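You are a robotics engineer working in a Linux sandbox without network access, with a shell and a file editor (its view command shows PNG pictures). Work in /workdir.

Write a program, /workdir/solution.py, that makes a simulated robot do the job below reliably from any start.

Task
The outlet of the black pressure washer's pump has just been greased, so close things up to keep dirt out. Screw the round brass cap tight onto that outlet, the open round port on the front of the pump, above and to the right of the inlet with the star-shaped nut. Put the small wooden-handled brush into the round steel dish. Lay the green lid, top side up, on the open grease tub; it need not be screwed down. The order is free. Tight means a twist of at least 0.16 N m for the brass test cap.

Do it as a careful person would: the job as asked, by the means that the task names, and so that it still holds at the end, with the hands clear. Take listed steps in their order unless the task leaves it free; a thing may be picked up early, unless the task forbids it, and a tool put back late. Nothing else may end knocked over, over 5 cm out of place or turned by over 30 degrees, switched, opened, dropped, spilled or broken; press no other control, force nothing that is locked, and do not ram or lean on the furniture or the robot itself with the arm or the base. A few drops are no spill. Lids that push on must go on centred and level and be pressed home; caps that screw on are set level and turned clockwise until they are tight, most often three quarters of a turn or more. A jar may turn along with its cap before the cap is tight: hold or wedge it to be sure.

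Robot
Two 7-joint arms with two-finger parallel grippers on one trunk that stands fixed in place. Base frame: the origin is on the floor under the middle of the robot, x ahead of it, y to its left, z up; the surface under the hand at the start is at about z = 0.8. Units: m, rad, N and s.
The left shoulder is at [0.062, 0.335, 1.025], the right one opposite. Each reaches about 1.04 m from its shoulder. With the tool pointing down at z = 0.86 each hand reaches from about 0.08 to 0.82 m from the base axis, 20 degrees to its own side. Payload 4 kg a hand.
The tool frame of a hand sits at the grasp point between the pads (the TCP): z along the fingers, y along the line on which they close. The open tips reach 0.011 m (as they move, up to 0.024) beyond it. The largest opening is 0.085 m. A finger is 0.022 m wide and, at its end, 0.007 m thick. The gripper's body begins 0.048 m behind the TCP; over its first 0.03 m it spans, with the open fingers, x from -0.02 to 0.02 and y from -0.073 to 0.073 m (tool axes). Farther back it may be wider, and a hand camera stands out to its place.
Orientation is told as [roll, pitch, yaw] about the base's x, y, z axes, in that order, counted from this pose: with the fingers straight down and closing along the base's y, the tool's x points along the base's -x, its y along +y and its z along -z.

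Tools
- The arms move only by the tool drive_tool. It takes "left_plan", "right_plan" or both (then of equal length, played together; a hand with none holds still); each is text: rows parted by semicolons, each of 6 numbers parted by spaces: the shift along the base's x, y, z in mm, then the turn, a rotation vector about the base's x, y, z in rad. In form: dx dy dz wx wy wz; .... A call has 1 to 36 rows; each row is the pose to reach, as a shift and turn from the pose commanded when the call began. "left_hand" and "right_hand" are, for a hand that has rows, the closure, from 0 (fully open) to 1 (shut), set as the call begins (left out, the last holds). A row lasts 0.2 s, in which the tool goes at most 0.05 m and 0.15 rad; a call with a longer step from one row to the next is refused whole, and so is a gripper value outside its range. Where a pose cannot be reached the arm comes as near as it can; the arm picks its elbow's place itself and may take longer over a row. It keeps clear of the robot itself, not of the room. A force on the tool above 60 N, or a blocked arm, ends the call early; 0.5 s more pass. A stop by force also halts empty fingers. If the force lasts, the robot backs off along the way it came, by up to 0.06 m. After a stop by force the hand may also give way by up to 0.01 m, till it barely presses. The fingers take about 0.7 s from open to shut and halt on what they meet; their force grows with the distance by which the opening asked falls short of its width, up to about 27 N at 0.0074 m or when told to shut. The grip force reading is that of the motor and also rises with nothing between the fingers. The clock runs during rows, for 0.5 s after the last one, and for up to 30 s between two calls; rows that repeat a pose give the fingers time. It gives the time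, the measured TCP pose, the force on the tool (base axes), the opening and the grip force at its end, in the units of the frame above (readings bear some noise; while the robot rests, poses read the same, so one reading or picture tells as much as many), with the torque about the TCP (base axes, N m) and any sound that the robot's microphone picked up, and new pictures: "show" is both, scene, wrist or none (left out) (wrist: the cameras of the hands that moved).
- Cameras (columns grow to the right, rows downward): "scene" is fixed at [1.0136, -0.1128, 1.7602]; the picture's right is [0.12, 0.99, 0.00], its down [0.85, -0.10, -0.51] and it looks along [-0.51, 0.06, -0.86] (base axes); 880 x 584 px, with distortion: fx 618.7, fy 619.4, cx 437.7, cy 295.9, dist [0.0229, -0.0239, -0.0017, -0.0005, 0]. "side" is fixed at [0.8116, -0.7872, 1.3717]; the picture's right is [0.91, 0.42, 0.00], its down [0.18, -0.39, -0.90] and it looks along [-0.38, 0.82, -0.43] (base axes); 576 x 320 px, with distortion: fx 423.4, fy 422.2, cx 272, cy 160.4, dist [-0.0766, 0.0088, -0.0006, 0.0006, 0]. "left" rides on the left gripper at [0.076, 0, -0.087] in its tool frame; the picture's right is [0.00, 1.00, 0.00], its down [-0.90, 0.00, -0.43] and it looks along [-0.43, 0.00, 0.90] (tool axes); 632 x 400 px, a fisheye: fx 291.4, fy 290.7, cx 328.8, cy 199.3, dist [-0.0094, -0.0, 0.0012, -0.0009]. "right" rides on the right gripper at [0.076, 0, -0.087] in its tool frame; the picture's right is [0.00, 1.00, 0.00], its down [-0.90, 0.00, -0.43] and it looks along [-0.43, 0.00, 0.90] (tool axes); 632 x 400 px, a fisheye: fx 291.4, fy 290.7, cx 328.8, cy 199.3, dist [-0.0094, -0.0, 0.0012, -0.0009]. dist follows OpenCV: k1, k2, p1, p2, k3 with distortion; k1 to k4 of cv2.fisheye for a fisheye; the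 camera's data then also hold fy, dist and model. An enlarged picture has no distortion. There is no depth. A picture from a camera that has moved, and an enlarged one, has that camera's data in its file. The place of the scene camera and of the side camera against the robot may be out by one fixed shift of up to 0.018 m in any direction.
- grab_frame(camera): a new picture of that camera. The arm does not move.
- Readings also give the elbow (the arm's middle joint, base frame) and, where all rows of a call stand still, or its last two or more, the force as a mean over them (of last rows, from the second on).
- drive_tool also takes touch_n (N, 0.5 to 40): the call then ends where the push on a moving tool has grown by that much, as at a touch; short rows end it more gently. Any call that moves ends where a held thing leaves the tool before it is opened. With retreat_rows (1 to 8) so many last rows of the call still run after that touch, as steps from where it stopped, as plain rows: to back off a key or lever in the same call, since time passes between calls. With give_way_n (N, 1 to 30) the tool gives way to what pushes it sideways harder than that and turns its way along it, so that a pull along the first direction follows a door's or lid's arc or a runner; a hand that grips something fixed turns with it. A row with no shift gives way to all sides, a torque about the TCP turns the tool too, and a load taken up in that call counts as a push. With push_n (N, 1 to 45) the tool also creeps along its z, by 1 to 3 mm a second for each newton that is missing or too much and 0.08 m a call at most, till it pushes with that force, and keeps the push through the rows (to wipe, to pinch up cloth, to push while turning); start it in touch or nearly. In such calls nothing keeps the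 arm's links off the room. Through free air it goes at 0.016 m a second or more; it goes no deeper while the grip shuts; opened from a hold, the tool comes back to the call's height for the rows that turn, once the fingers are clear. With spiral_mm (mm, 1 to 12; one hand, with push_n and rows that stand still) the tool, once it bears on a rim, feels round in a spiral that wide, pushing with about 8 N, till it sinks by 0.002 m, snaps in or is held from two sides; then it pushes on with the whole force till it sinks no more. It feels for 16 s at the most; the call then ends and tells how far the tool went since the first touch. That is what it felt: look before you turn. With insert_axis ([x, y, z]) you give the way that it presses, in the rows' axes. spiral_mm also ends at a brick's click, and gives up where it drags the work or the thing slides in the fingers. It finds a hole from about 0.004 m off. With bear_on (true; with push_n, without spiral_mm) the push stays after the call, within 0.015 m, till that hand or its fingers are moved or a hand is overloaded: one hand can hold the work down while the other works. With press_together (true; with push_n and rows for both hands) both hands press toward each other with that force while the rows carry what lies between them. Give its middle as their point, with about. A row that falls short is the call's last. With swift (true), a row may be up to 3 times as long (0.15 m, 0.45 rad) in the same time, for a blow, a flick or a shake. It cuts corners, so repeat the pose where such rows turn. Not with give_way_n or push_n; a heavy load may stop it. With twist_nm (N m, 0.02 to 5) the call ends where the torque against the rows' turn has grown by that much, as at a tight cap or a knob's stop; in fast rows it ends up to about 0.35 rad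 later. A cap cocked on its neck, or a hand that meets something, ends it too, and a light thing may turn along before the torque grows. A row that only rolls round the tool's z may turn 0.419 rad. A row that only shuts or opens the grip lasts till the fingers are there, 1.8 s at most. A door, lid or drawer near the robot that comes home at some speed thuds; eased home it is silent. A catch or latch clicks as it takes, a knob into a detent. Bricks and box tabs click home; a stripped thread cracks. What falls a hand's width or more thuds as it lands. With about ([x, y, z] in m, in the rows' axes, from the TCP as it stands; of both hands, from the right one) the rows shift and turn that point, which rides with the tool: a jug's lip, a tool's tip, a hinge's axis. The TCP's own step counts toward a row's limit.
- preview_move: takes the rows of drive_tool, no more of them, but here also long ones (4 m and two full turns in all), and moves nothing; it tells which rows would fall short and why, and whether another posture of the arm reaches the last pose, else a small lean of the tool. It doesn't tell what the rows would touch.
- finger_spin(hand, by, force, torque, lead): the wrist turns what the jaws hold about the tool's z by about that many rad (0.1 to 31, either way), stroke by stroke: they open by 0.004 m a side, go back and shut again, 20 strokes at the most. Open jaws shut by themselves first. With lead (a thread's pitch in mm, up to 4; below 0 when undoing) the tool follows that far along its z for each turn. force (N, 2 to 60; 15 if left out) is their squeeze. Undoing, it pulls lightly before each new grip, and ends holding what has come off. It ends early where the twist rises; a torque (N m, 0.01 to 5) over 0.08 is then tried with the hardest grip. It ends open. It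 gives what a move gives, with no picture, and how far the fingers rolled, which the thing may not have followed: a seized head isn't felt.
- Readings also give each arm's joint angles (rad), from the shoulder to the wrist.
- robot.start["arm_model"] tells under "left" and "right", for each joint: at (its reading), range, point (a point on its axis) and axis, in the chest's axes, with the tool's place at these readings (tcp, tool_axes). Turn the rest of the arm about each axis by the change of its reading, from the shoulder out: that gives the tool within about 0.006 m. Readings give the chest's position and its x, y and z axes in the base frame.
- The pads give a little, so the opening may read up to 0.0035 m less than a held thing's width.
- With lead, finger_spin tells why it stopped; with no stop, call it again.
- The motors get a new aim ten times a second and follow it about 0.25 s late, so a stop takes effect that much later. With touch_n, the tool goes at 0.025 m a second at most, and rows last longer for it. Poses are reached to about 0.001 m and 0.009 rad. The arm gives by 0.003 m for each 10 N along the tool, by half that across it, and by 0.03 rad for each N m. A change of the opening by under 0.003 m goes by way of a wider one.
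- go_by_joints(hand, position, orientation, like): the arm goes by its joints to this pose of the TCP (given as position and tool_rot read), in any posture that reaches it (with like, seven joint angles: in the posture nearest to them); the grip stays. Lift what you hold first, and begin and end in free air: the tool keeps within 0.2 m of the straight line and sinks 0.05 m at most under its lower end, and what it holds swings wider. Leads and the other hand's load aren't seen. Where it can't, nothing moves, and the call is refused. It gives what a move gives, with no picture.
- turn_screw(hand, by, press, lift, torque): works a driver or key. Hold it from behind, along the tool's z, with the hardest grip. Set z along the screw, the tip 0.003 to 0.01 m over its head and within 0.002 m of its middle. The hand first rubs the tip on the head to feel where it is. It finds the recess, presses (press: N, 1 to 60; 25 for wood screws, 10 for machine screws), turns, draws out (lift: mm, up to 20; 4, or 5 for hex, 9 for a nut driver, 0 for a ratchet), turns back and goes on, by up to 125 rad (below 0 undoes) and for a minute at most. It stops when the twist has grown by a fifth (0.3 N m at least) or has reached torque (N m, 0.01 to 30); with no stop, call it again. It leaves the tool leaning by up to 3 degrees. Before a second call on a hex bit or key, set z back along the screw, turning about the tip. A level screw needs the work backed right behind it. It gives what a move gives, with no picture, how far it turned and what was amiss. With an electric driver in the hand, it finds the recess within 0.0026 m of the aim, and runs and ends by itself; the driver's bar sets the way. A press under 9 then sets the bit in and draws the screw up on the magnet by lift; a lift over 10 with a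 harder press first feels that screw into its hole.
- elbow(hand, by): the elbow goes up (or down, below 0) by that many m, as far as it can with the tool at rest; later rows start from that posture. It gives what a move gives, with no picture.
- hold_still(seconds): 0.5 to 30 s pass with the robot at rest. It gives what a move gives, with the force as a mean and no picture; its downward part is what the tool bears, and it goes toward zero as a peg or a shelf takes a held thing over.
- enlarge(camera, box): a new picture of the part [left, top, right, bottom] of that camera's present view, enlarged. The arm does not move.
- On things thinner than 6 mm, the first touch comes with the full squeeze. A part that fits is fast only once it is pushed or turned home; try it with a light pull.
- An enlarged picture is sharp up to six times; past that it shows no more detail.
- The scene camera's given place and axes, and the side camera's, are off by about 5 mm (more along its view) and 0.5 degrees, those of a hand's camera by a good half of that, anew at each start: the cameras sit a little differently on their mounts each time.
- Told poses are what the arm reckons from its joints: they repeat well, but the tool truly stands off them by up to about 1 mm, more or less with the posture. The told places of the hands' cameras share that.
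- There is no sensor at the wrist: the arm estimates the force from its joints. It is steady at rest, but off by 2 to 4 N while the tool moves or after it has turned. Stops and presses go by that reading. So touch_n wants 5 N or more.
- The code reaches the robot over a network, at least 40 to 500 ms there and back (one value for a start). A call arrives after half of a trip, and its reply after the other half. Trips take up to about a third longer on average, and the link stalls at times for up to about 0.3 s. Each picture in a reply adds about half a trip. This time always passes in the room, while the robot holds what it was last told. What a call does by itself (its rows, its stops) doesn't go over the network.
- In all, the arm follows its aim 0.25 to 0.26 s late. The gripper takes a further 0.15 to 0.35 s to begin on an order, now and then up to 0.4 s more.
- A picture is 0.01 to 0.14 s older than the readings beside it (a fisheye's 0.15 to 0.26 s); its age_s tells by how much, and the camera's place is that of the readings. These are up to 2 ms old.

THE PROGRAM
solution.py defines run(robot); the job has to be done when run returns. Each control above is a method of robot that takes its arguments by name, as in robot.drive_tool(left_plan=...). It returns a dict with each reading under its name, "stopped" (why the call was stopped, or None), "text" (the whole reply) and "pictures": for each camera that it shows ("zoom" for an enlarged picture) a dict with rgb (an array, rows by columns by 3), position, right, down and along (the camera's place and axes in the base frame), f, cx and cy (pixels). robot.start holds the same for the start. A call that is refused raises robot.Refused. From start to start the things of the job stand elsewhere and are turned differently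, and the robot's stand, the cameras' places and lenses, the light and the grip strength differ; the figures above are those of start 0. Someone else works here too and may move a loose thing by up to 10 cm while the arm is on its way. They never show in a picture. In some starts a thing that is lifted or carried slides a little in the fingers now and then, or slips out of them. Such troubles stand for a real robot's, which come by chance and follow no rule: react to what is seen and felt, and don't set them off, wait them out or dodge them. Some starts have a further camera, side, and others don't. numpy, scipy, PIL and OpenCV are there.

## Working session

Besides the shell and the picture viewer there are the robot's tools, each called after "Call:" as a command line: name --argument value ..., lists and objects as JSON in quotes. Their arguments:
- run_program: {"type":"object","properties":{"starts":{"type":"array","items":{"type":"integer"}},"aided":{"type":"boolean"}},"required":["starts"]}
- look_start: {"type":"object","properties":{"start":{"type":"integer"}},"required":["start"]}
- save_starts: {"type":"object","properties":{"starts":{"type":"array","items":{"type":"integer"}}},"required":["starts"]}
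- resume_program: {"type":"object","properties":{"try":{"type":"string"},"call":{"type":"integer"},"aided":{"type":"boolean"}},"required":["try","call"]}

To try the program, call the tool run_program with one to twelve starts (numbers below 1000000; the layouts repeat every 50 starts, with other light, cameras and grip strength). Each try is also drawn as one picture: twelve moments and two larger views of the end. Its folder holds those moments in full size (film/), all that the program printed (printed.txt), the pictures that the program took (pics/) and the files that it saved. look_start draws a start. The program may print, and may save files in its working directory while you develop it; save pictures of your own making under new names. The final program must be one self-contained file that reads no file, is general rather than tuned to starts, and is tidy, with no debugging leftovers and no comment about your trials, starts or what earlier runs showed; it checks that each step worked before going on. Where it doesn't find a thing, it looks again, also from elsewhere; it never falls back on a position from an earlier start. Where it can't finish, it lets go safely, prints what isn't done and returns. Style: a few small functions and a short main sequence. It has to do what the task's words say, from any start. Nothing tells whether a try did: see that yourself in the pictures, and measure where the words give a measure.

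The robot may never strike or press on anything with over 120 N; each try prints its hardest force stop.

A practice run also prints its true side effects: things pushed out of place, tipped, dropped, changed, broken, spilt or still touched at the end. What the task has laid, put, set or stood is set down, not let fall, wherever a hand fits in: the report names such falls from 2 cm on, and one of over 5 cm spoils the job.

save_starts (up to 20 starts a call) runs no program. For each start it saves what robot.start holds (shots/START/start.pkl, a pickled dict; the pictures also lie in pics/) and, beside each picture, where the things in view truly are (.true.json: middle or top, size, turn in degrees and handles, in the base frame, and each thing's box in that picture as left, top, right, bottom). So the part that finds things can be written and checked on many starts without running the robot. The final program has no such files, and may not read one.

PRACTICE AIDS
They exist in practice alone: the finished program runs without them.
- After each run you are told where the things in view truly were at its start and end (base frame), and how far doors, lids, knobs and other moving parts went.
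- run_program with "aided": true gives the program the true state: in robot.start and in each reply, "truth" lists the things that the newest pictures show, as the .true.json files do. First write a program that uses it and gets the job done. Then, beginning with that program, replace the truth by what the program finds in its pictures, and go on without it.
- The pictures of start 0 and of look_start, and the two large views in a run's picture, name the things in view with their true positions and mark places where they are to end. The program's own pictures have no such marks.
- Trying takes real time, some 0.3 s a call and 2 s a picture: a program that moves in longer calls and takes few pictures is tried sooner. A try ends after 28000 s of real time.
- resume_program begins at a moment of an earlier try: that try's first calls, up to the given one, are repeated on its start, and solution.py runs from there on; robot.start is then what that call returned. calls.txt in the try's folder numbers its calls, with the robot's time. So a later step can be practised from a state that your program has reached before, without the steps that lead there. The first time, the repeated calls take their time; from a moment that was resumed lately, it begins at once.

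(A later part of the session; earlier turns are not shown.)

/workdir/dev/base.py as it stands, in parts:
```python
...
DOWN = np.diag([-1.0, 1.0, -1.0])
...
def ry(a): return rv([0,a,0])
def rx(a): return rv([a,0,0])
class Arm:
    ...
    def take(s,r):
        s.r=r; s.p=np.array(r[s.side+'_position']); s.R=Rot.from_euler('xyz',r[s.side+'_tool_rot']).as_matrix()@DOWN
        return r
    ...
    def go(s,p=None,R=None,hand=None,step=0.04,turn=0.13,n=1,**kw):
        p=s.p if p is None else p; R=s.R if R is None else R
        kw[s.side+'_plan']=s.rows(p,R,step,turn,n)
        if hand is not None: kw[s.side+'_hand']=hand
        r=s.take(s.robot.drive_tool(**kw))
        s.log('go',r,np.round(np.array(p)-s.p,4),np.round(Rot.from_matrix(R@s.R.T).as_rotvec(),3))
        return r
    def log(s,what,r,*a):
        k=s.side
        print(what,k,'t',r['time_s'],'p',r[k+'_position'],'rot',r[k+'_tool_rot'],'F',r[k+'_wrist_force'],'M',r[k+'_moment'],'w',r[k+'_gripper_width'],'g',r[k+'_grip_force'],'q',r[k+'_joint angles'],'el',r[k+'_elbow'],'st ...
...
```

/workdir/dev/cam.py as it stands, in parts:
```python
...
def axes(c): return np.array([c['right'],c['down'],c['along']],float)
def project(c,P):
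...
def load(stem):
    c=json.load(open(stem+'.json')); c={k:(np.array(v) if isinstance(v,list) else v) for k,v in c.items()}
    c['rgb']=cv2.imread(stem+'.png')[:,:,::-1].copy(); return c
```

```bash
cd /workdir; cat > dev/e2.py <<'E'
def run(robot):
    A=Arm(robot,'right'); L=Arm(robot,'left')
    O=np.array([0.704,-0.001,0.967])
    def shot(P,h=40):
        c=robot.grab_frame(camera='right')['pictures']['right']
        u,v=project(c,P)
        robot.enlarge(camera='right',box=[int(u-h*1.58),int(v-h),int(u+h*1.58),int(v+h)])
    L.go([0.3,0.35,1.2])
    H=ry(-np.pi/2)@DOWN
    A.go([0.5,-0.05,1.05],ry(-0.8)@DOWN)
    for k in range(5):
        A.go(O-[0.05,0,0],rx(k*0.785)@H); shot(O)
    A.go(O-[0.05,0,0.075],rx(3.14)@H); shot(O)
    A.go(O-[0.05,0,0],rx(1.57)@H);
    A.go(O-[0.05,0.075,0],rx(1.57)@H); shot(O)
    A.go(O-[0.05,0,0],H);
    A.go(O-[0.05,0,-0.075],H); shot(O)
    A.go(O-[0.05,0,0],rx(-1.57)@H); shot(O)
    A.go(O-[0.05,0,0],H);
    A.go([0.45,-0.02,1.0],DOWN)
    A.go([0.42,-0.02,0.86],DOWN); shot([0.42,-0.02,0.81],45)
    A.go([0.536,-0.135,0.92],DOWN); shot([0.536,-0.135,0.804],80)
    A.go([0.353,-0.213,0.95],DOWN); shot([0.353,-0.213,0.82],110)
    L.go([0.397,0.284,0.9]); robot.grab_frame(camera='left')
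    L.go([0.6,0.209,0.92]); robot.grab_frame(camera='left')
E
cat dev/base.py dev/cam.py dev/e2.py > solution.py
```

```text
(no output)
```

Call:
run_program --starts '[0]'

```text
start 0: the program ran to its end; ended at 65 s after 46 calls; force stops 0; side effects: none; picture: runs/004_start0/film.png
truly, at the start (base frame, m): small grease brush middle [0.536, -0.135, 0.804], turned 82.0 degrees; parts dish top [0.353, -0.213, 0.814], turned 177.0 degrees; pressure washer middle [0.774, -0.125, 0.929], turned -90.0 degrees; lid of the grease tub middle [0.397, 0.284, 0.805], turned 148.0 degrees; tub of silicone grease middle [0.614, 0.209, 0.82], turned 137.0 degrees; steel parts dish middle [0.353, -0.213, 0.821], turned 177.0 degrees; brass test cap middle [0.42, -0.02, 0.809], turned -90.0 degrees; hose nipple for the inlet middle [0.535, 0.23, 0.821], turned -90.0 degrees; washer switch middle [0.684, -0.222, 0.929], turned to 0.0 degrees (shut 0.0, open 90.0)
truly, at the end (base frame, m): small grease brush middle [0.536, -0.135, 0.804], turned 82.0 degrees; parts dish top [0.353, -0.213, 0.814], turned 177.0 degrees; pressure washer middle [0.774, -0.125, 0.929], turned -90.0 degrees; lid of the grease tub middle [0.397, 0.284, 0.805], turned 148.0 degrees; tub of silicone grease middle [0.614, 0.209, 0.82], turned 137.0 degrees; hose nipple for the inlet middle [0.535, 0.23, 0.821], turned -90.0 degrees; steel parts dish middle [0.353, -0.213, 0.821], turned 177.0 degrees; orange hose coupler middle [0.77, 0.199, 0.816], turned -28.0 degrees; release sleeve of the hose coupler middle [0.77, 0.183, 0.817], slid to -0.0 (shut 0.0, open 0.005); inlet swivel nut middle [0.714, 0.031, 0.911], turned to -0.0 degrees (shut 0.0, open 360.0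); inlet screen middle [0.714, 0.031, 0.911], turned -90.0 degrees; brass jetter middle [0.607, 0.03, 0.806], turned 28.0 degrees; blue rag middle [0.642, 0.396, 0.804], its own corners [[0.505, 0.496, 0.803], [0.546, 0.26, 0.804], [0.779, 0.301, 0.803], [0.743, 0.53, 0.803]], 100% lying open; brass test cap middle [0.42, -0.02, 0.809], turned -90.0 degrees; pressure knob middle [0.766, 0.012, 1.031], turned to 0.0 degrees (shut 0.0, open 270.0); bent steel pick middle [0.617, -0.142, 0.805], turned 86.0 degrees
truly, parts that move: washer switch turns from 0 (shut) to 90 (open) degrees: 0 at the start, 0 to 0 on the way, 0 at the end; inlet swivel nut turns from 0 (shut) to 360 (open) degrees: -0 at the start, -0 to -0 on the way, -0 at the end; pressure knob turns from 0 (shut) to 270 (open) degrees: 0 at the start, 0 to 0 on the way, 0 at the end; washer hood turns from 0 (shut) to 100 (open) degrees: -0 at the start, -0 to -0 on the way, -0 at the end; upper middle drawer of the work bench slides from 0 (shut) to 360 (open) mm: 0 at the start, 0 to 0 on the way, 0 at the end; release sleeve of the hose coupler slides from 0 (shut) to 5 (open) mm: -0 at the start, -0 to -0 on the way, -0 at the end; gauge needle turns from 0 (shut) to 270 (open) degrees: -0 at the start, -0 to -0 on the way, -0 at the end; motor fan turns from 0 (shut) to 360 (open) degrees: 0 at the start, 0 to 0 on the way, 0 at the end
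0.0851 g 0.2 q [1.086, 0.983, 0.339, 1.901, 2.201, 1.182, 0.052] el [0.229, -0.0218, 1.2568] stop None [-0.0002 -0.0001  0.0003] [-0.003  0.004 -0.004]
go right t 33.6 p [0.6542, -0.0004, 1.0425] rot [1.021, -1.571, -1.019] F [3.8, -1.1, -2.8] M [-0.09, -0.68, 0.37] w 0.0851 g 0.1 q [1.098, 0.798, 0.356, 1.913, 2.19, 1.086, 0.206] el [0.203, -0.0631, 1.317] stop None [-0.0002 -0.0006 -0.0005] [ 0.     0.    -0.002]
go right t 38.1 p [0.6536, -0.0009, 0.9664] rot [-1.578, 0.0, 1.576] F [3.3, -3.9, -2.6] M [-0.13, -0.65, 0.56] w 0.0851 g 0.1 q [1.314, 1.084, 0.693, 1.911, 2.168, 0.944, 1.429] el [0.1621, 0.0299, 1.218] stop None [ 0.0004 -0.0001  0.0006] [ 0.001  0.007 -0.005]
go right t 42.5 p [0.654, -0.0022, 0.9671] rot [0.676, -1.562, -0.67] F [4.2, -0.7, -2.8] M [-0.01, -0.53, 0.23] w 0.0851 g 0.1 q [1.065, 0.967, 0.312, 1.908, 2.213, 1.185, 0.065] el [0.233, -0.0291, 1.2619] stop None [-0.      0.0012 -0.0001] [-0.005 -0.007 -0.006]
go right t 46.6 p [0.4501, -0.0187, 1.0004] rot [-0.004, -0.003, 0.009] F [-0.1, -0.8, 0.5] M [-0.11, 0.0, 0.22] w 0.0851 g 0.0 q [0.41, 0.529, -0.443, 1.351, 0.23, 1.311, 2.292] el [0.2551, -0.2521, 1.3892] stop None [-0.0001 -0.0013 -0.0004] [ 0.004  0.003 -0.009]
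go right t 48.2 p [0.4198, -0.0202, 0.8591] rot [0.0, 0.0, -0.002] F [1.1, -0.7, 0.3] M [0.02, 0.33, 0.19] w 0.0851 g 0.0 q [0.443, 0.641, -0.412, 1.67, 0.312, 0.895, 2.161] el [0.288, -0.2281, 1.3641] stop None [0.0002 0.0002 0.0009] [0.    0.    0.002]
go right t 51.8 p [0.5364, -0.1348, 0.9206] rot [0.0, 0.0, -0.002] F [0.0, -0.2, -0.9] M [0.02, -0.11, -0.03] w 0.0851 g 0.0 q [0.14, 0.637, -0.419, 1.44, 0.272, 1.122, 2.536] el [0.306, -0.301, 1.365] stop None [-0.0004 -0.0002 -0.0006] [0.    0.    0.002]
go right t 55.6 p [0.3533, -0.2133, 0.9497] rot [0.0, 0.0, -0.002] F [0.4, -0.2, -0.8] M [0.18, 0.14, 0.18] w 0.0851 g 0.0 q [-0.086, 0.178, -0.527, 2.033, 0.108, 0.958, 2.642] el [0.131, -0.3419, 1.439] stop None [-0.0003  0.0003  0.0003] [0.    0.    0.002]
go left t 60.8 p [0.3967, 0.2838, 0.8995] rot [0.0, 0.004, 0.0] F [1.0, -0.8, 1.4] M [0.29, 0.19, -0.03] w 0.0851 g 0.1 q [2.428, -0.452, 2.082, 2.093, 0.513, 0.887, 2.499] el [0.2049, 0.4362, 1.406] stop None [0.0003 0.0002 0.0005] [-0.004 -0.004 -0.002]
go left t 64.1 p [0.6005, 0.2096, 0.9207] rot [0.0, 0.0, 0.0] F [0.1, -0.6, -1.1] M [0.19, 0.07, -0.12] w 0.0851 g 0.0 q [2.88, -0.827, 2.25, 1.314, 0.637, 1.292, 2.506] el [0.3602, 0.394, 1.3131] stop None [-0.0005 -0.0006 -0.0007] [0.    0.004 0.   ]
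```

```bash
cd /workdir/runs/004_start0/pics; ls *zoom.png; cat $(ls *zoom.json | head -1); python3 -c "
import cv2,numpy as np,glob
fs=sorted(glob.glob('*zoom.png'))
ims=[cv2.imread(f) for f in fs]; print([i.shape for i in ims])
ims=[cv2.resize(i,(560,354)) for i in ims]
ims=[(255*(i/255.)**0.7).astype('uint8') for i in ims]
cv2.imwrite('/workdir/view/a.png',np.vstack([np.hstack(ims[k:k+3]) for k in range(0,12,3)]))
"
```

```text
006_zoom.png
009_zoom.png
013_zoom.png
016_zoom.png
020_zoom.png
023_zoom.png
028_zoom.png
033_zoom.png
037_zoom.png
043_zoom.png
047_zoom.png
050_zoom.png
{"position": [0.568, -0.0014, 0.8916], "right": [-0.0018, 1.0, -0.002], "down": [-0.4305, 0.0011, 0.9027], "along": [0.9027, 0.0025, 0.4305], "f": 1418.4, "cx": 320.0, "cy": 226.3, "age_s": 0.203}[(632, 632, 3), (632, 632, 3), (632, 632, 3), (632, 632, 3), (632, 632, 3), (632, 632, 3), (632, 632, 3), (632, 632, 3), (632, 632, 3), (632, 632, 3), (632, 632, 3), (632, 632, 3)]
```

View /workdir/view/a.png

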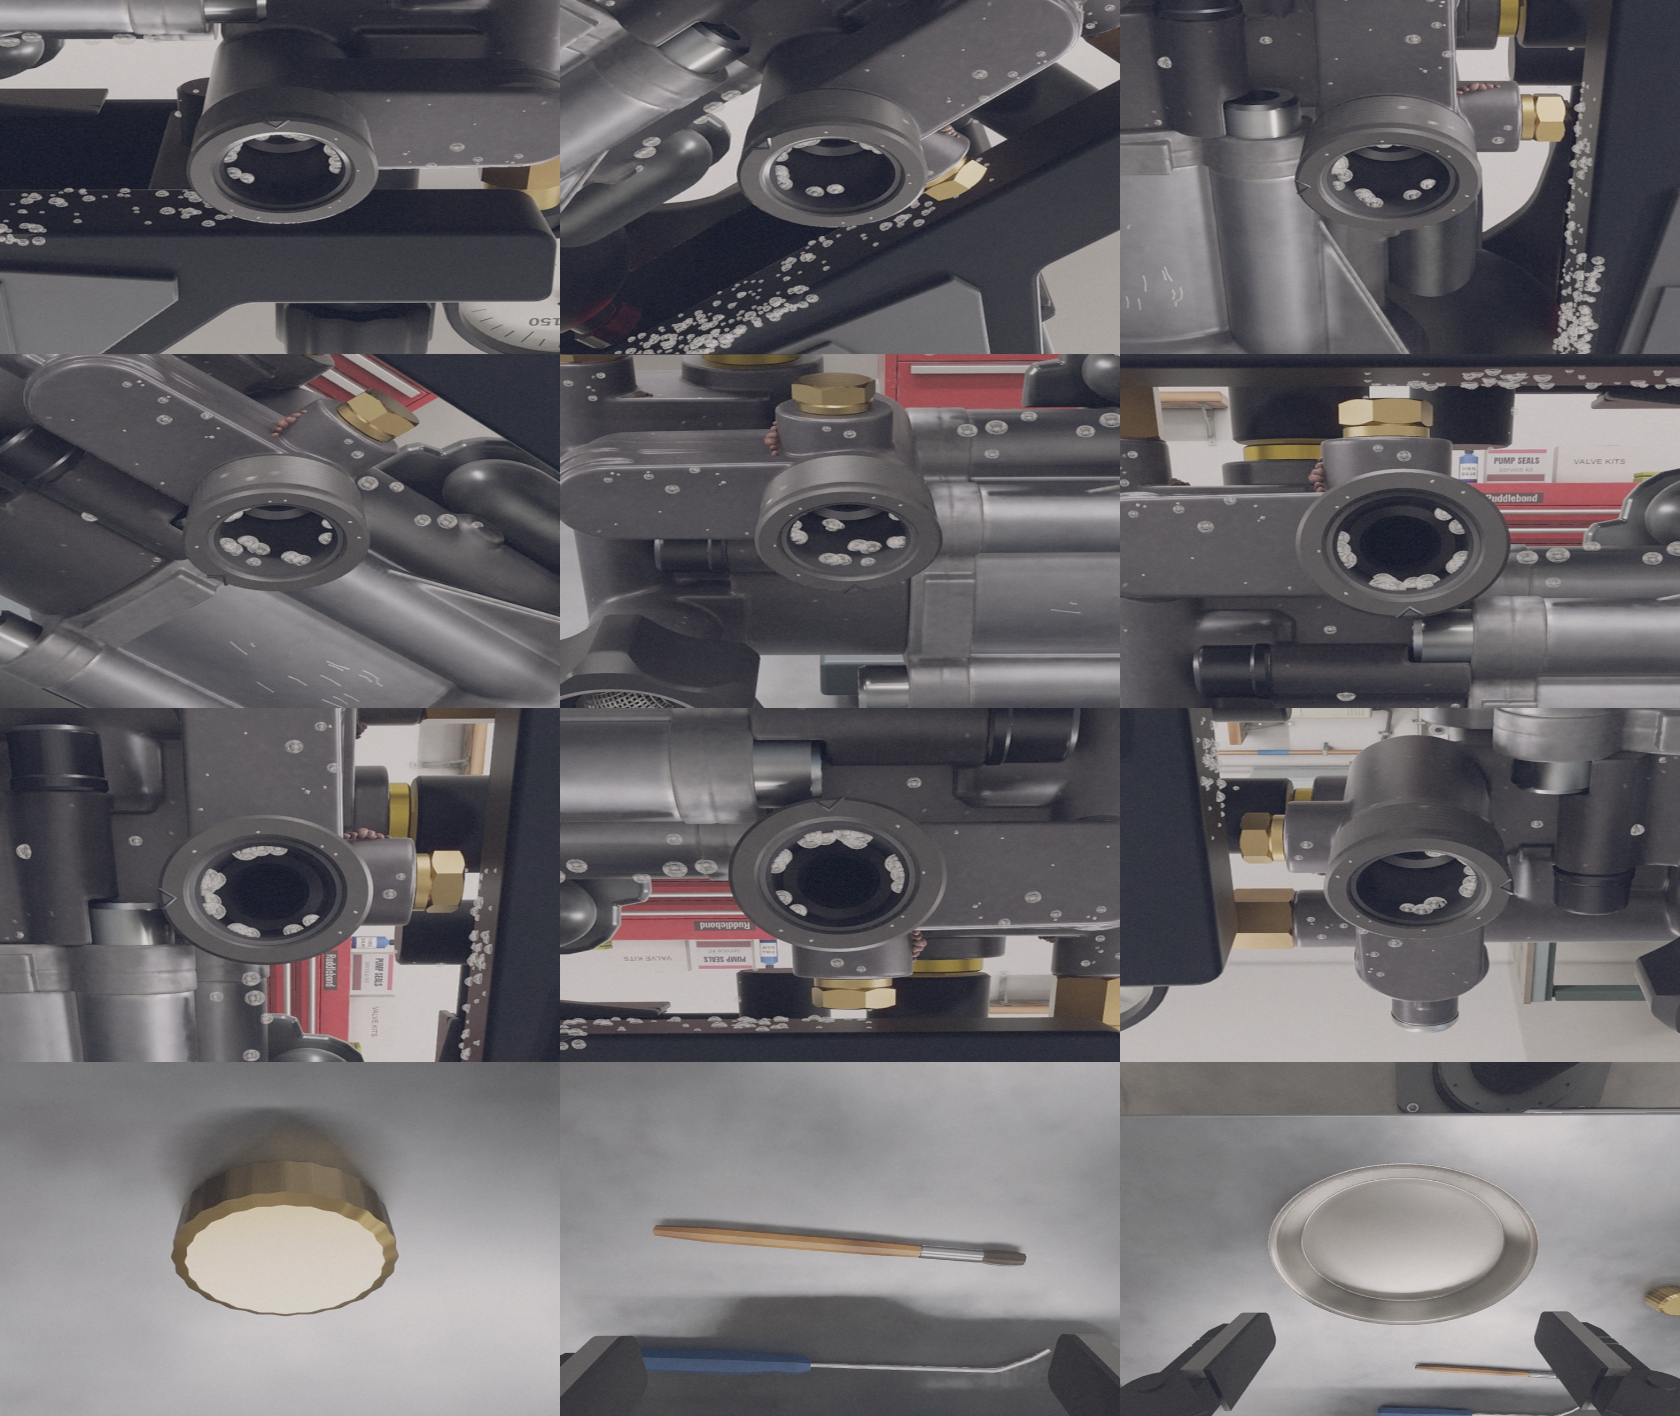

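```bash
cd /workdir; cat >> dev/cam.py <<'E'
def rectify(c,P,U,V,half,res):
    g=np.arange(-half,half+res/2,res); a,b=np.meshgrid(g,g)
    m=project(c,np.asarray(P)+a[...,None]*np.asarray(U)+b[...,None]*np.asarray(V)).astype(np.float32)
    return cv2.remap(c['rgb'],m[...,0],m[...,1],cv2.INTER_LINEAR)
E
python3 - <<'E'
import sys,glob; sys.path.insert(0,'dev')
from cam import *
fs=sorted(glob.glob('runs/004_start0/pics/*zoom.png'))[:9]
ims=[]
for f in fs:
    c=load(f[:-4]); im=rectify(c,[0.704,-0.001,0.967],[0,-1,0],[0,0,-1],0.02,0.00008)
    im=(255*(im/255.)**0.7).astype('uint8')
    for r in (5,10,15): cv2.circle(im,(250,250),int(r/0.08),(255,0,0),1)
    ims.append(im)
cv2.imwrite('view/a.png',np.vstack([np.hstack(ims[k:k+3]) for k in range(0,9,3)])[:,:,::-1])
E
```

```text
(no output)
```

View /workdir/view/a.png

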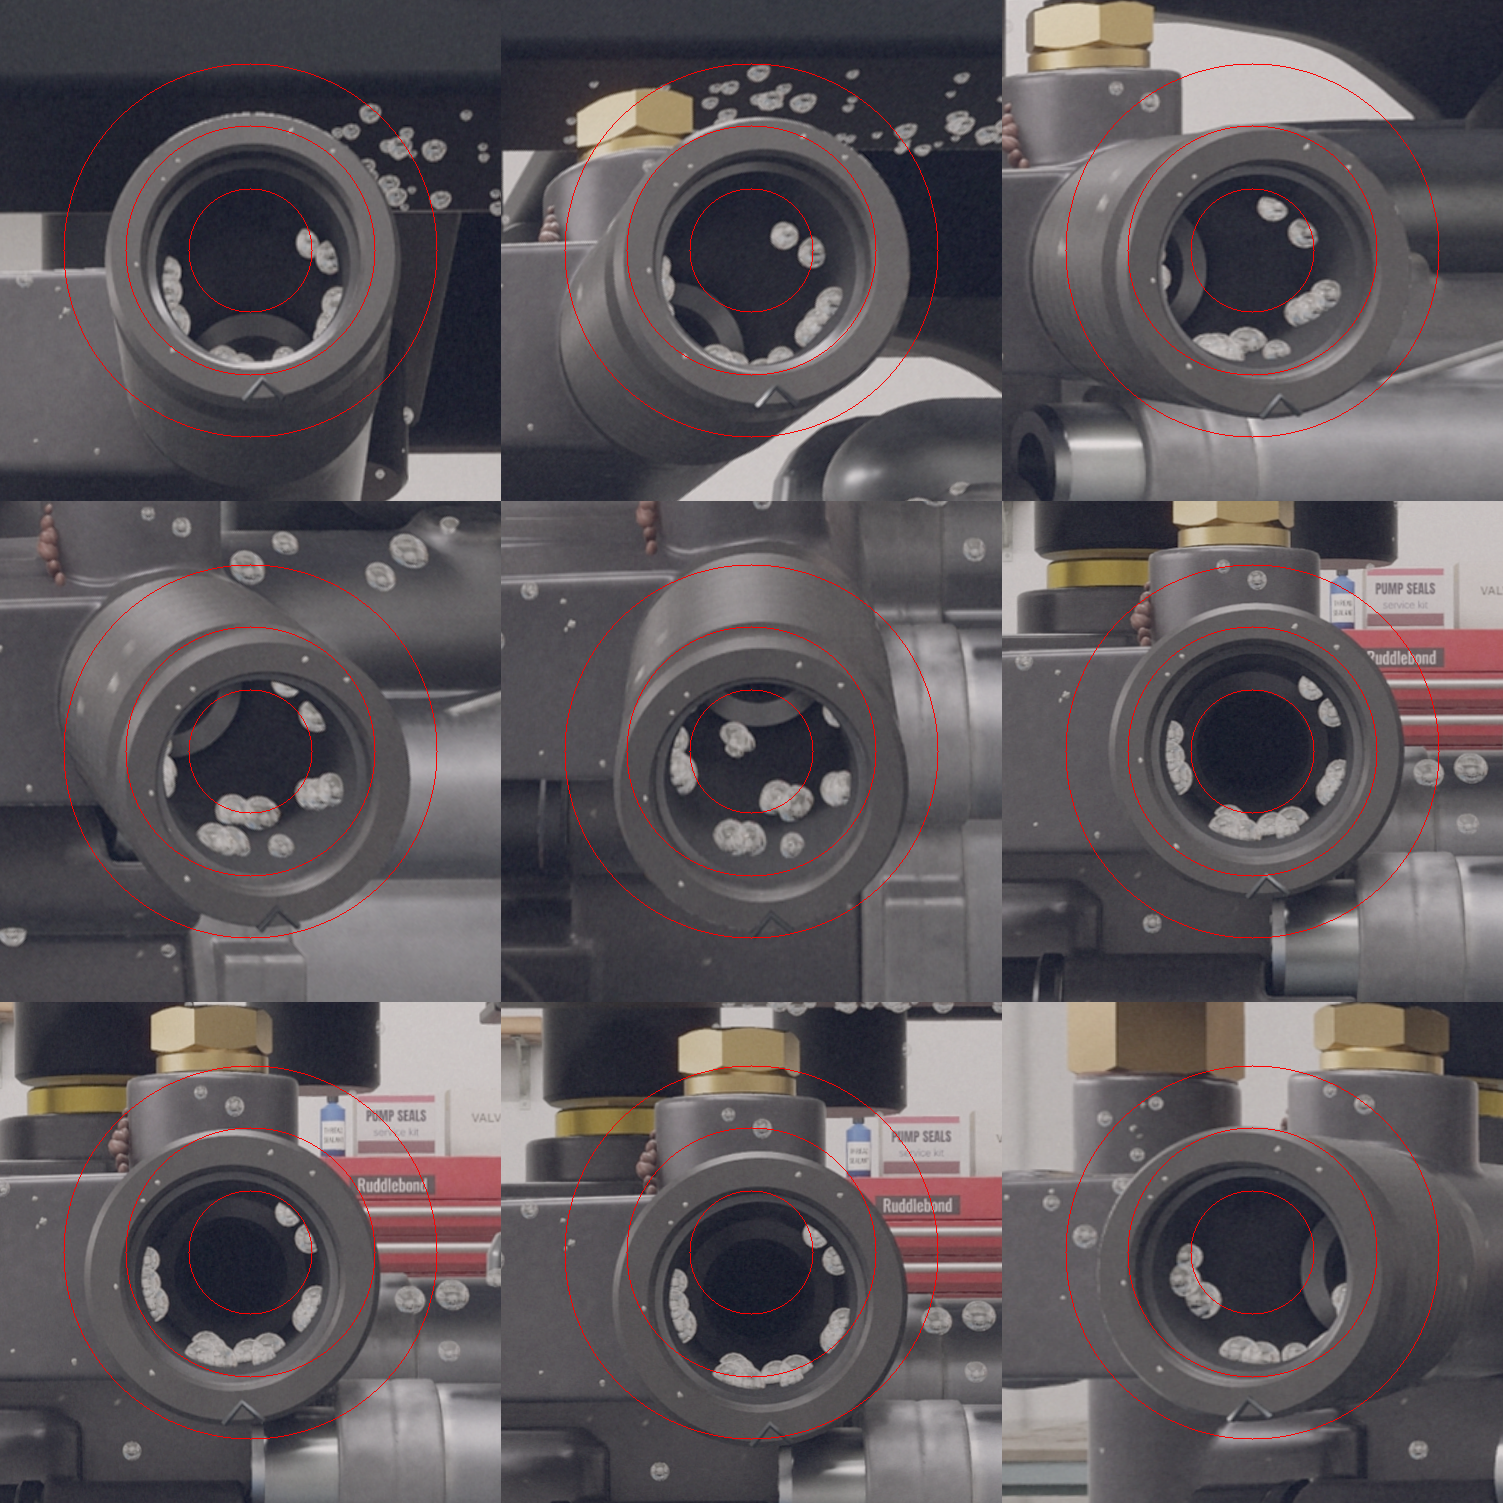

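```bash
cd /workdir; cat > dev/ba1.py <<'E'
import sys,glob; sys.path.insert(0,'dev')
from cam import *
from scipy import ndimage as ni, optimize as op
from scipy.spatial.transform import Rotation as Rot
fs=sorted(glob.glob('runs/004_start0/pics/*zoom.png'))[:9]
res=0.0001
O=np.array([0.704,-0.001,0.967]); U=np.array([0,-1,0.]); V=np.array([0,0,-1.])
th=np.linspace(0,2*np.pi,180,endpoint=False); cs,sn=np.cos(th),np.sin(th)
obs=[]
for f in fs:
    c=load(f[:-4]); im=rectify(c,O,U,V,0.02,res)
    g=cv2.GaussianBlur(np.log(im.astype(np.float32).mean(2)+10),(0,0),1.2)
    gy,gx=np.gradient(g)
    def rad(x,y,r): 
        co=[y+r*sn,x+r*cs]
        return ni.map_coordinates(gx,co,order=1)*cs+ni.map_coordinates(gy,co,order=1)*sn
    def sc(p): return -sum(np.tanh(np.abs(rad(p[0],p[1],r*p[2]))/0.02).mean() for r in (86,110))
    best=min(((sc((x,y,s)),x,y,s) for x in range(170,240,2) for y in range(170,245,2) for s in (0.98,1,1.02)))
    r=op.minimize(sc,best[1:],method='Nelder-Mead',options=dict(initial_simplex=np.array(best[1:])+np.r_[np.zeros((1,3)),np.diag([1,1,.01])]))
    x,y,s=r.x
    prof=np.array([np.tanh(np.abs(rad(x,y,q))/0.02).mean() for q in np.arange(60,130,.5)])
    pk=[(60+i*.5,round(prof[i],2)) for i in range(1,len(prof)-1) if prof[i]>prof[i-1] and prof[i]>prof[i+1] and prof[i]>0.45]
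    print(f[-12:],np.round(r.x,3),round(r.fun,2),[(a,float(b)) for a,b in pk])
    P=O+U*(x-200)*res+V*(y-200)*res
    obs.append((c,(P-c['position'])@axes(c).T,s))
def resid(p):
    out=[]
    for c,q,s in obs:
        m=Rot.from_rotvec(p[6:9]).apply((p[:3]-c['position'])@axes(c).T-p[3:6])
        out+=list((m[:2]/m[2]-q[:2]/q[2])*q[2]/0.0002)
    return np.r_[out,p[3:6]/0.003,p[6:9]/0.005]
r=op.least_squares(resid,np.r_[O,np.zeros(6)],x_scale=1e-3)
print(np.round(r.x,5)); print(np.round(r.fun*0.2,2)); print(np.sqrt(np.diag(np.linalg.inv(r.jac.T@r.jac))).round(5))
E
python3 dev/ba1.py
```

```text
006_zoom.png [202.5   204.231   1.045] -1.91 [(62.0, 0.55), (65.0, 0.58), (72.0, 0.82), (74.0, 0.8), (77.5, 0.9), (79.0, 0.92), (82.0, 0.87), (85.5, 0.92), (87.5, 0.91), (90.0, 0.94), (113.0, 0.92), (115.0, 0.97), (120.5, 0.71)]
009_zoom.png [212.478 208.488   1.036] -1.95 [(60.5, 0.48), (70.5, 0.76), (73.0, 0.7), (78.0, 0.89), (80.5, 0.85), (85.0, 0.93), (89.0, 0.97), (91.0, 0.89), (114.0, 0.98), (116.0, 0.95), (122.0, 0.69), (129.0, 0.49)]
013_zoom.png [214.381 217.35    1.034] -1.84 [(70.0, 0.62), (74.5, 0.67), (75.5, 0.67), (82.5, 0.91), (84.0, 0.89), (85.0, 0.88), (89.0, 0.94), (91.5, 0.78), (114.0, 0.88), (121.5, 0.74)]
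016_zoom.png [214.752 227.683   1.028] -1.76 [(72.5, 0.62), (76.5, 0.8), (80.0, 0.84), (81.0, 0.85), (83.5, 0.84), (88.5, 0.87), (91.0, 0.77), (113.5, 0.89), (125.0, 0.63)]
020_zoom.png [207.979 232.192   1.032] -1.76 [(72.5, 0.67), (75.0, 0.77), (78.0, 0.84), (81.0, 0.82), (82.0, 0.82), (83.5, 0.8), (84.5, 0.79), (87.0, 0.85), (88.5, 0.86), (90.5, 0.87), (113.5, 0.89), (121.0, 0.58), (123.5, 0.57)]
023_zoom.png [202.28  199.97    1.032] -1.86 [(60.5, 0.66), (63.5, 0.79), (71.0, 0.94), (78.0, 1.0), (84.0, 0.92), (88.5, 0.91), (90.5, 0.92), (113.5, 0.94), (115.5, 0.82), (118.0, 0.88)]
028_zoom.png [185.881 221.143   1.039] -1.88 [(63.5, 0.77), (65.0, 0.79), (67.0, 0.76), (71.5, 0.92), (78.0, 1.0), (81.5, 0.63), (83.0, 0.82), (84.5, 0.83), (86.0, 0.83), (90.0, 0.95), (114.0, 0.94), (116.5, 0.81), (118.5, 0.92)]
033_zoom.png [206.029 237.952   1.032] -1.82 [(63.0, 0.81), (67.5, 0.72), (71.5, 0.89), (77.5, 0.96), (84.0, 0.93), (90.5, 0.92), (113.5, 0.93), (116.0, 0.76), (118.0, 0.92)]
037_zoom.png [190.572 218.483   1.027] -1.81 [(64.0, 0.52), (65.5, 0.52), (70.0, 0.71), (72.0, 0.72), (75.0, 0.73), (78.5, 0.83), (79.5, 0.82), (83.0, 0.92), (86.0, 0.79), (88.5, 0.9), (90.0, 0.94), (113.0, 0.9), (121.0, 0.59)]
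[ 6.9807e-01 -1.3800e-03  9.6522e-01  2.0000e-04  1.7000e-03  4.8000e-04
  9.1000e-04  1.8900e-03 -3.5800e-03]
[-0.01 -0.13  0.04  0.01  0.    0.26  0.02 -0.02 -0.25 -0.08  0.05  0.01
  0.04 -0.05 -0.01  0.05  0.11 -0.04  0.01  0.11  0.03  0.04  0.08 -0.14]
[2.97e-03 7.00e-05 7.00e-05 6.50e-04 1.40e-03 2.68e-03 4.86e-03 4.46e-03
 2.61e-03]
```

```bash
cd /workdir; cat >> dev/base.py <<'E'
def tr(r,name):
    for t in r.get('truth',[]):
        if t['name']==name: return t
E
cat > dev/e3.py <<'E'
def run(robot):
    A=Arm(robot,'right'); L=Arm(robot,'left')
    O=np.array([0.700,-0.0014,0.9652])
    def shot(P,h=40):
        r=robot.grab_frame(camera='right'); c=r['pictures']['right']
        print('   truth',tr(r,'brass test cap'))
        u,v=project(c,P)
        robot.enlarge(camera='right',box=[int(u-h),int(v-h),int(u+h),int(v+h)])
    L.go([0.3,0.35,1.2])
    H=ry(-np.pi/2)@DOWN
    C=np.array([0.42,-0.02,0.827])
    A.go(C+[0,0,0.05],DOWN,hand=0.4)
    A.go(C,DOWN,step=0.01); A.go(C,DOWN); shot(A.p,70)
    A.go(C,DOWN,hand=1,n=3); shot(A.p,70)
    A.go(C+[0,0,0.1],DOWN); shot(A.p,70)
    A.go([0.5,-0.02,1.0],ry(-0.8)@DOWN)
    A.go(O-[0.06,0,0],H); A.go(O-[0.045,0,0],H); A.go(O-[0.045,0,0],H); shot(A.p,70)
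    r=A.go(O-[0.01,0,0],H,step=0.002,touch_n=6); print(r['text']); shot(A.p,70)
    r=A.go(None,None,n=5,push_n=8); print(r['text']); shot(A.p,70)
    for k in range(3):
        r=A.take(robot.finger_spin(hand='right',by=12,force=15,torque=0.3,lead=1.5)); print(r['text']); shot(A.p,70)
    A.go(A.p-[0.05,0,0]); shot(O,50)
E
cat dev/base.py dev/cam.py dev/e3.py > solution.py
```

```text
(no output)
```

Call:
run_program --starts '[0]' --aided true

```text
start 0: the program ran to its end; ended at 150 s after 36 calls; force stops 0; side effects: none; picture: runs/005_start0/film.png
truly, at the start (base frame, m): small grease brush middle [0.536, -0.135, 0.804], turned 82.0 degrees; parts dish top [0.353, -0.213, 0.814], turned 177.0 degrees; pressure washer middle [0.774, -0.125, 0.929], turned -90.0 degrees; lid of the grease tub middle [0.397, 0.284, 0.805], turned 148.0 degrees; tub of silicone grease middle [0.614, 0.209, 0.82], turned 137.0 degrees; steel parts dish middle [0.353, -0.213, 0.821], turned 177.0 degrees; brass test cap middle [0.42, -0.02, 0.809], turned -90.0 degrees; hose nipple for the inlet middle [0.535, 0.23, 0.821], turned -90.0 degrees; washer switch middle [0.684, -0.222, 0.929], turned to 0.0 degrees (shut 0.0, open 90.0)
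truly, at the end (base frame, m): small grease brush middle [0.536, -0.135, 0.804], turned 82.0 degrees; parts dish top [0.353, -0.213, 0.814], turned 177.0 degrees; pressure washer middle [0.774, -0.125, 0.929], turned -90.0 degrees; lid of the grease tub middle [0.397, 0.284, 0.805], turned 148.0 degrees; tub of silicone grease middle [0.614, 0.209, 0.82], turned 137.0 degrees; brass test cap middle [0.703, -0.002, 0.965], turned -90.0 degrees; inlet swivel nut middle [0.714, 0.031, 0.911], turned to -0.0 degrees (shut 0.0, open 360.0); inlet screen middle [0.714, 0.031, 0.911], turned -90.0 degrees; gauge needle middle [0.751, 0.055, 1.029], turned to -0.0 degrees (shut 0.0, open 270.0); pressure knob middle [0.766, 0.012, 1.031], turned to 0.0 degrees (shut 0.0, open 270.0); brass jetter middle [0.607, 0.03, 0.806], turned 28.0 degrees; washer hood middle [0.76, -0.145, 1.023], turned to -0.0 degrees (shut 0.0, open 100.0); washer switch middle [0.684, -0.222, 0.929], turned to 0.0 degrees (shut 0.0, open 90.0); bent steel pick middle [0.617, -0.142, 0.805], turned 86.0 degrees; release sleeve of the hose coupler middle [0.77, 0.183, 0.817], slid to -0.0 (shut 0.0, open 0.005); hose nipple for the inlet middle [0.535, 0.23, 0.821], turned -90.0 degrees
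truly, parts that move: washer switch turns from 0 (shut) to 90 (open) degrees: 0 at the start, 0 to 0 on the way, 0 at the end; upper middle drawer of the work bench slides from 0 (shut) to 360 (open) mm: 0 at the start, 0 to 0 on the way, 0 at the end; inlet swivel nut turns from 0 (shut) to 360 (open) degrees: -0 at the start, -0 to -0 on the way, -0 at the end; lower middle drawer of the work bench slides from 0 (shut) to 360 (open) mm: 0 at the start, 0 to 0 on the way, 0 at the end; pressure knob turns from 0 (shut) to 270 (open) degrees: 0 at the start, 0 to 0 on the way, 0 at the end; washer hood turns from 0 (shut) to 100 (open) degrees: -0 at the start, -0 to -0 on the way, -0 at the end; release sleeve of the hose coupler slides from 0 (shut) to 5 (open) mm: -0 at the start, -0 to -0 on the way, -0 at the end; gauge needle turns from 0 (shut) to 270 (open) degrees: -0 at the start, -0 to -0 on the way, -0 at the end
: 133.3
left_position: [0.2999, 0.3501, 1.2002]
left_tool_rot: [0.0, 0.0, 0.0]
left_wrist_force: [1.3, 0.2, 0.7]
left_mean force: [1.22, 0.61, 0.86]
left_moment: [-0.05, 0.27, -0.11]
left_gripper_width: 0.0851
left_grip_force: 0.0
left_joint angles: [0.6, -0.204, 0.504, 1.52, 0.101, 1.799, 3.061]
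left_elbow: [-0.004, 0.3819, 1.4371]
right_position: [0.6823, -0.002, 0.9645]
right_tool_rot: [1.578, -0.3, -1.571]
right_wrist_force: [0.7, 4.0, -0.9]
right_mean force: [0.98, 4.05, -0.6]
right_moment: [0.0, 0.07, -0.53]
right_gripper_width: 0.0445
right_grip_force: 0.0
right_joint angles: [0.696, 0.991, -0.164, 1.822, 2.358, 1.436, -0.939]
right_elbow: [0.3331, -0.1089, 1.2561]
chest position: [0.0, -0.0001, 1.0248]
chest axes: [[1.0, 0.0, 0.0], [0.0, 1.0, 0.0], [0.0, 0.0, 1.0]]
fingers rolled: 7.906
strokes: 5
stopped: the twist at the wrist rose to the torque asked for
   truth {'name': 'brass test cap', 'centre': [0.703, -0.002, 0.965], 'size': [0.03, 0.03, 0.019], 'yaw': -90.0, 'tilt': 90, 'foot_top_z': [0.944, 0.985]}
time_s: 146.9
left_position: [0.2999, 0.3501, 1.2002]
left_tool_rot: [0.0, 0.0, 0.0]
left_wrist_force: [1.4, 0.6, 2.4]
left_mean force: [1.48, 0.86, 2.15]
left_moment: [-0.12, 0.27, -0.13]
left_gripper_width: 0.0851
left_grip_force: 0.0
left_joint angles: [0.6, -0.204, 0.504, 1.52, 0.101, 1.799, 3.061]
left_elbow: [-0.004, 0.3819, 1.4371]
right_position: [0.6821, -0.002, 0.9644]
right_tool_rot: [1.58, -0.277, -1.571]
right_wrist_force: [-0.1, 3.2, -0.1]
right_mean force: [-0.24, 3.43, -0.09]
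right_moment: [0.06, 0.08, -0.56]
right_gripper_width: 0.0448
right_grip_force: 0.0
right_joint angles: [0.696, 0.993, -0.166, 1.822, 2.36, 1.44, -0.962]
right_elbow: [0.3339, -0.1088, 1.2548]
chest position: [0.0, -0.0001, 1.0248]
chest axes: [[1.0, 0.0, 0.0], [0.0, 1.0, 0.0], [0.0, 0.0, 1.0]]
fingers rolled: 0.017
strokes: 2
stopped: the twist at the wrist rose to the torque asked for
   truth {'name': 'brass test cap', 'centre': [0.703, -0.002, 0.965], 'size': [0.03, 0.03, 0.019], 'yaw': -90.0, 'tilt': 90, 'foot_top_z': [0.944, 0.985]}
go right t 149.1 p [0.6314, -0.0024, 0.9655] rot [1.58, -0.277, -1.569] F [0.2, 3.3, -0.2] M [-0.08, 0.21, -0.38] w 0.0448 g 0.1 q [0.756, 0.972, -0.197, 1.939, 2.295, 1.545, -1.007] el [0.3162, -0.0961, 1.263] stop None [ 0.0007  0.0004 -0.0011] [-0.    -0.    -0.002]
   truth {'name': 'brass test cap', 'centre': [0.703, -0.002, 0.965], 'size': [0.03, 0.03, 0.019], 'yaw': -90.0, 'tilt': 90, 'foot_top_z': [0.944, 0.985]}
```

```bash
cd /workdir; grep -v -E '^(left_|chest|right_elbow|time_s|right_tool|right_grip_f)' runs/005_start0/printed.txt | cut -c1-330; cd runs/005_start0/pics;  python3 -c "
import cv2,numpy as np,glob
fs=sorted(glob.glob('*zoom.png'))
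ims=[cv2.imread(f) for f in fs]
ims=[cv2.resize(i,(400,400)) for i in ims]
ims=[(255*(i/255.)**0.7).astype('uint8') for i in ims]
while len(ims)%4: ims.append(ims[0]*0)
cv2.imwrite('/workdir/view/a.png',np.vstack([np.hstack(ims[k:k+4]) for k in range(0,len(ims),4)]))
"
```

```text
go left t 2.0 p [0.2996, 0.35, 1.2003] rot [-0.004, 0.0, -0.002] F [0.2, 1.2, 1.3] M [-0.15, 0.16, -0.12] w 0.0851 g 0.1 q [0.602, -0.206, 0.508, 1.52, 0.099, 1.801, 3.063] el [-0.005, 0.3822, 1.4369] stop None [ 0.0004  0.     -0.0003] [ 0.004 -0.001  0.002]
go right t 4.8 p [0.4204, -0.0196, 0.8765] rot [-0.002, 0.0, 0.0] F [-0.1, -0.6, 0.3] M [0.02, -0.14, -0.02] w 0.0512 g 0.0 q [0.67, 0.574, -0.059, 1.656, 0.042, 0.915, 2.396] el [0.242, -0.1919, 1.378] stop None [-0.0004 -0.0004  0.0005] [0.002 0.    0.   ]
go right t 6.7 p [0.4197, -0.0208, 0.8271] rot [0.0, 0.0, 0.0] F [0.3, -2.0, 0.4] M [0.31, -0.07, 0.03] w 0.0512 g 0.1 q [0.682, 0.649, -0.038, 1.716, 0.033, 0.778, 2.403] el [0.2599, -0.1742, 1.3601] stop None [ 0.0003  0.0008 -0.0001] [0. 0. 0.]
go right t 7.7 p [0.4198, -0.0196, 0.8275] rot [0.0, -0.002, 0.0] F [0.1, -1.1, 0.3] M [0.09, 0.05, 0.0] w 0.0512 g 0.0 q [0.684, 0.649, -0.038, 1.712, 0.033, 0.78, 2.403] el [0.2601, -0.173, 1.3602] stop None [ 0.0002 -0.0004 -0.0005] [0.    0.002 0.   ]
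   truth {'name': 'brass test cap', 'centre': [0.42, -0.02, 0.809], 'size': [0.03, 0.03, 0.019], 'yaw': -90.0, 'tilt': 0, 'foot_top_z': [0.8, 0.819]}
go right t 10.8 p [0.4199, -0.0197, 0.8275] rot [-0.002, -0.002, 0.0] F [-0.3, -1.8, 2.7] M [0.11, 0.05, 0.02] w 0.03 g 26.7 q [0.684, 0.649, -0.038, 1.712, 0.035, 0.782, 2.402] el [0.2601, -0.173, 1.3602] stop None [ 0.0001 -0.0003 -0.0005] [0.002 0.002 0.   ]
   truth {'name': 'brass test cap', 'centre': [0.42, -0.019, 0.81], 'size': [0.03, 0.03, 0.019], 'yaw': -90.0, 'tilt': 0, 'foot_top_z': [0.8, 0.819]}
go right t 13.4 p [0.4201, -0.0201, 0.927] rot [0.005, 0.004, 0.0] F [-0.1, 0.0, 0.4] M [0.13, -0.09, 0.09] w 0.03 g 26.7 q [0.654, 0.506, -0.075, 1.588, 0.035, 1.049, 2.405] el [0.225, -0.2101, 1.393] stop None [-0.0001  0.0001 -0.    ] [-0.005 -0.004  0.   ]
   truth {'name': 'brass test cap', 'centre': [0.42, -0.02, 0.909], 'size': [0.03, 0.03, 0.019], 'yaw': -90.0, 'tilt': 0, 'foot_top_z': [0.899, 0.918]}
go right t 16.6 p [0.5002, -0.0195, 0.9999] rot [0.003, -0.799, -0.004] F [3.1, 0.3, -2.6] M [-0.14, -0.07, 0.11] w 0.03 g 27.2 q [1.367, 0.367, 0.541, 1.955, 0.937, 0.524, 1.484] el [0.0971, -0.1811, 1.416] stop None [-0.0002 -0.0005  0.0001] [-0.002 -0.001  0.002]
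go right t 19.6 p [0.6395, -0.0017, 0.9645] rot [2.843, -1.564, -2.843] F [4.5, -0.8, -2.8] M [-0.04, -0.53, 0.2] w 0.03 g 27.3 q [1.389, 1.117, 0.768, 1.941, 2.138, 0.894, -0.19] el [0.1358, 0.0422, 1.206] stop None [0.0005 0.0003 0.0007] [-0.002  0.006  0.   ]
go right t 20.7 p [0.6559, -0.0019, 0.9657] rot [-0.864, -1.564, 0.862] F [4.1, -1.2, -2.2] M [-0.01, -0.39, 0.37] w 0.03 g 27.1 q [1.365, 1.119, 0.787, 1.908, 2.164, 0.853, -0.182] el [0.145, 0.041, 1.2051] stop None [-0.0009  0.0005 -0.0005] [ 0.005 -0.004  0.002]
go right t 21.7 p [0.6544, -0.0018, 0.9648] rot [0.717, -1.567, -0.719] F [4.5, -2.2, -2.5] M [0.01, -0.45, 0.46] w 0.03 g 26.6 q [1.367, 1.119, 0.784, 1.909, 2.161, 0.859, -0.192] el [0.145, 0.041, 1.2051] stop None [0.0006 0.0004 0.0004] [-0.002 -0.003  0.002]
   truth {'name': 'brass test cap', 'centre': [0.672, -0.002, 0.965], 'size': [0.03, 0.03, 0.019], 'yaw': -90.0, 'tilt': 90, 'foot_top_z': [0.95, 0.98]}
go right t 25.9 p [0.6725, -0.0008, 0.9651] rot [3.04, -1.569, -3.042] F [-0.6, 2.0, -0.5] M [-0.03, 0.14, -0.48] w 0.03 g 27.0 q [1.328, 1.133, 0.784, 1.864, 2.173, 0.85, -0.182] el [0.159, 0.04, 1.1989] stop stopped in row 12 (right hand): the force on the tool changed by as much as was asked; the commanded pose now lies on th
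right_position: [0.6725, -0.0008, 0.9651]
right_wrist_force: [-0.6, 2.0, -0.5]
right_moment: [-0.03, 0.14, -0.48]
right_gripper_width: 0.03
right_joint angles: [1.328, 1.133, 0.784, 1.864, 2.173, 0.85, -0.182]
right joints allow a turn about the tool's z of: [4.189, -4.538]
stopped in row 12 (right hand): the force on the tool changed by as much as was asked; the commanded pose now lies on the row's line, as far along as the tool got
   truth {'name': 'brass test cap', 'centre': [0.691, -0.001, 0.966], 'size': [0.03, 0.03, 0.019], 'yaw': -90.0, 'tilt': 90, 'foot_top_z': [0.951, 0.981]}
go right t 28.8 p [0.6726, -0.0007, 0.9651] rot [2.986, -1.569, -2.988] F [-6.6, 0.9, 0.8] M [-0.05, 0.14, -0.42] w 0.03 g 27.9 q [1.328, 1.131, 0.782, 1.862, 2.171, 0.848, -0.178] el [0.1591, 0.04, 1.2001] stop None [-0.0001 -0.0001  0.    ] [-0. -0. -0.]
right_position: [0.6726, -0.0007, 0.9651]
right_wrist_force: [-6.6, 0.9, 0.8]
right_mean force: [-7.52, 0.8, 0.89]
right_moment: [-0.05, 0.14, -0.42]
right_gripper_width: 0.03
right_joint angles: [1.328, 1.131, 0.782, 1.862, 2.171, 0.848, -0.178]
right joints allow a turn about the tool's z of: [4.189, -4.538]
   truth {'name': 'brass test cap', 'centre': [0.691, -0.001, 0.966], 'size': [0.03, 0.03, 0.019], 'yaw': -90.0, 'tilt': 90, 'foot_top_z': [0.951, 0.981]}
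right_position: [0.6804, -0.0015, 0.9644]
right_wrist_force: [-2.7, 4.4, 0.5]
right_mean force: [-2.63, 4.44, 0.6]
right_moment: [-0.07, 0.35, -0.77]
right_gripper_width: 0.0451
right_joint angles: [0.534, 1.042, -0.426, 1.813, 2.442, 1.576, -2.093]
fingers rolled: 12.008
strokes: 5
   truth {'name': 'brass test cap', 'centre': [0.701, -0.002, 0.965], 'size': [0.03, 0.03, 0.019], 'yaw': -90.0, 'tilt': 90, 'foot_top_z': [0.943, 0.986]}
right_position: [0.6823, -0.002, 0.9645]
right_wrist_force: [0.7, 4.0, -0.9]
right_mean force: [0.98, 4.05, -0.6]
right_moment: [0.0, 0.07, -0.53]
right_gripper_width: 0.0445
right_joint angles: [0.696, 0.991, -0.164, 1.822, 2.358, 1.436, -0.939]
fingers rolled: 7.906
strokes: 5
stopped: the twist at the wrist rose to the torque asked for
   truth {'name': 'brass test cap', 'centre': [0.703, -0.002, 0.965], 'size': [0.03, 0.03, 0.019], 'yaw': -90.0, 'tilt': 90, 'foot_top_z': [0.944, 0.985]}
right_position: [0.6821, -0.002, 0.9644]
right_wrist_force: [-0.1, 3.2, -0.1]
right_mean force: [-0.24, 3.43, -0.09]
right_moment: [0.06, 0.08, -0.56]
right_gripper_width: 0.0448
right_joint angles: [0.696, 0.993, -0.166, 1.822, 2.36, 1.44, -0.962]
fingers rolled: 0.017
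strokes: 2
stopped: the twist at the wrist rose to the torque asked for
   truth {'name': 'brass test cap', 'centre': [0.703, -0.002, 0.965], 'size': [0.03, 0.03, 0.019], 'yaw': -90.0, 'tilt': 90, 'foot_top_z': [0.944, 0.985]}
go right t 149.1 p [0.6314, -0.0024, 0.9655] rot [1.58, -0.277, -1.569] F [0.2, 3.3, -0.2] M [-0.08, 0.21, -0.38] w 0.0448 g 0.1 q [0.756, 0.972, -0.197, 1.939, 2.295, 1.545, -1.007] el [0.3162, -0.0961, 1.263] stop None [ 0.0007  0.0004 -0.0011] [-0.    -0.    -0.002]
   truth {'name': 'brass test cap', 'centre': [0.703, -0.002, 0.965], 'size': [0.03, 0.03, 0.019], 'yaw': -90.0, 'tilt': 90, 'foot_top_z': [0.944, 0.985]}
```

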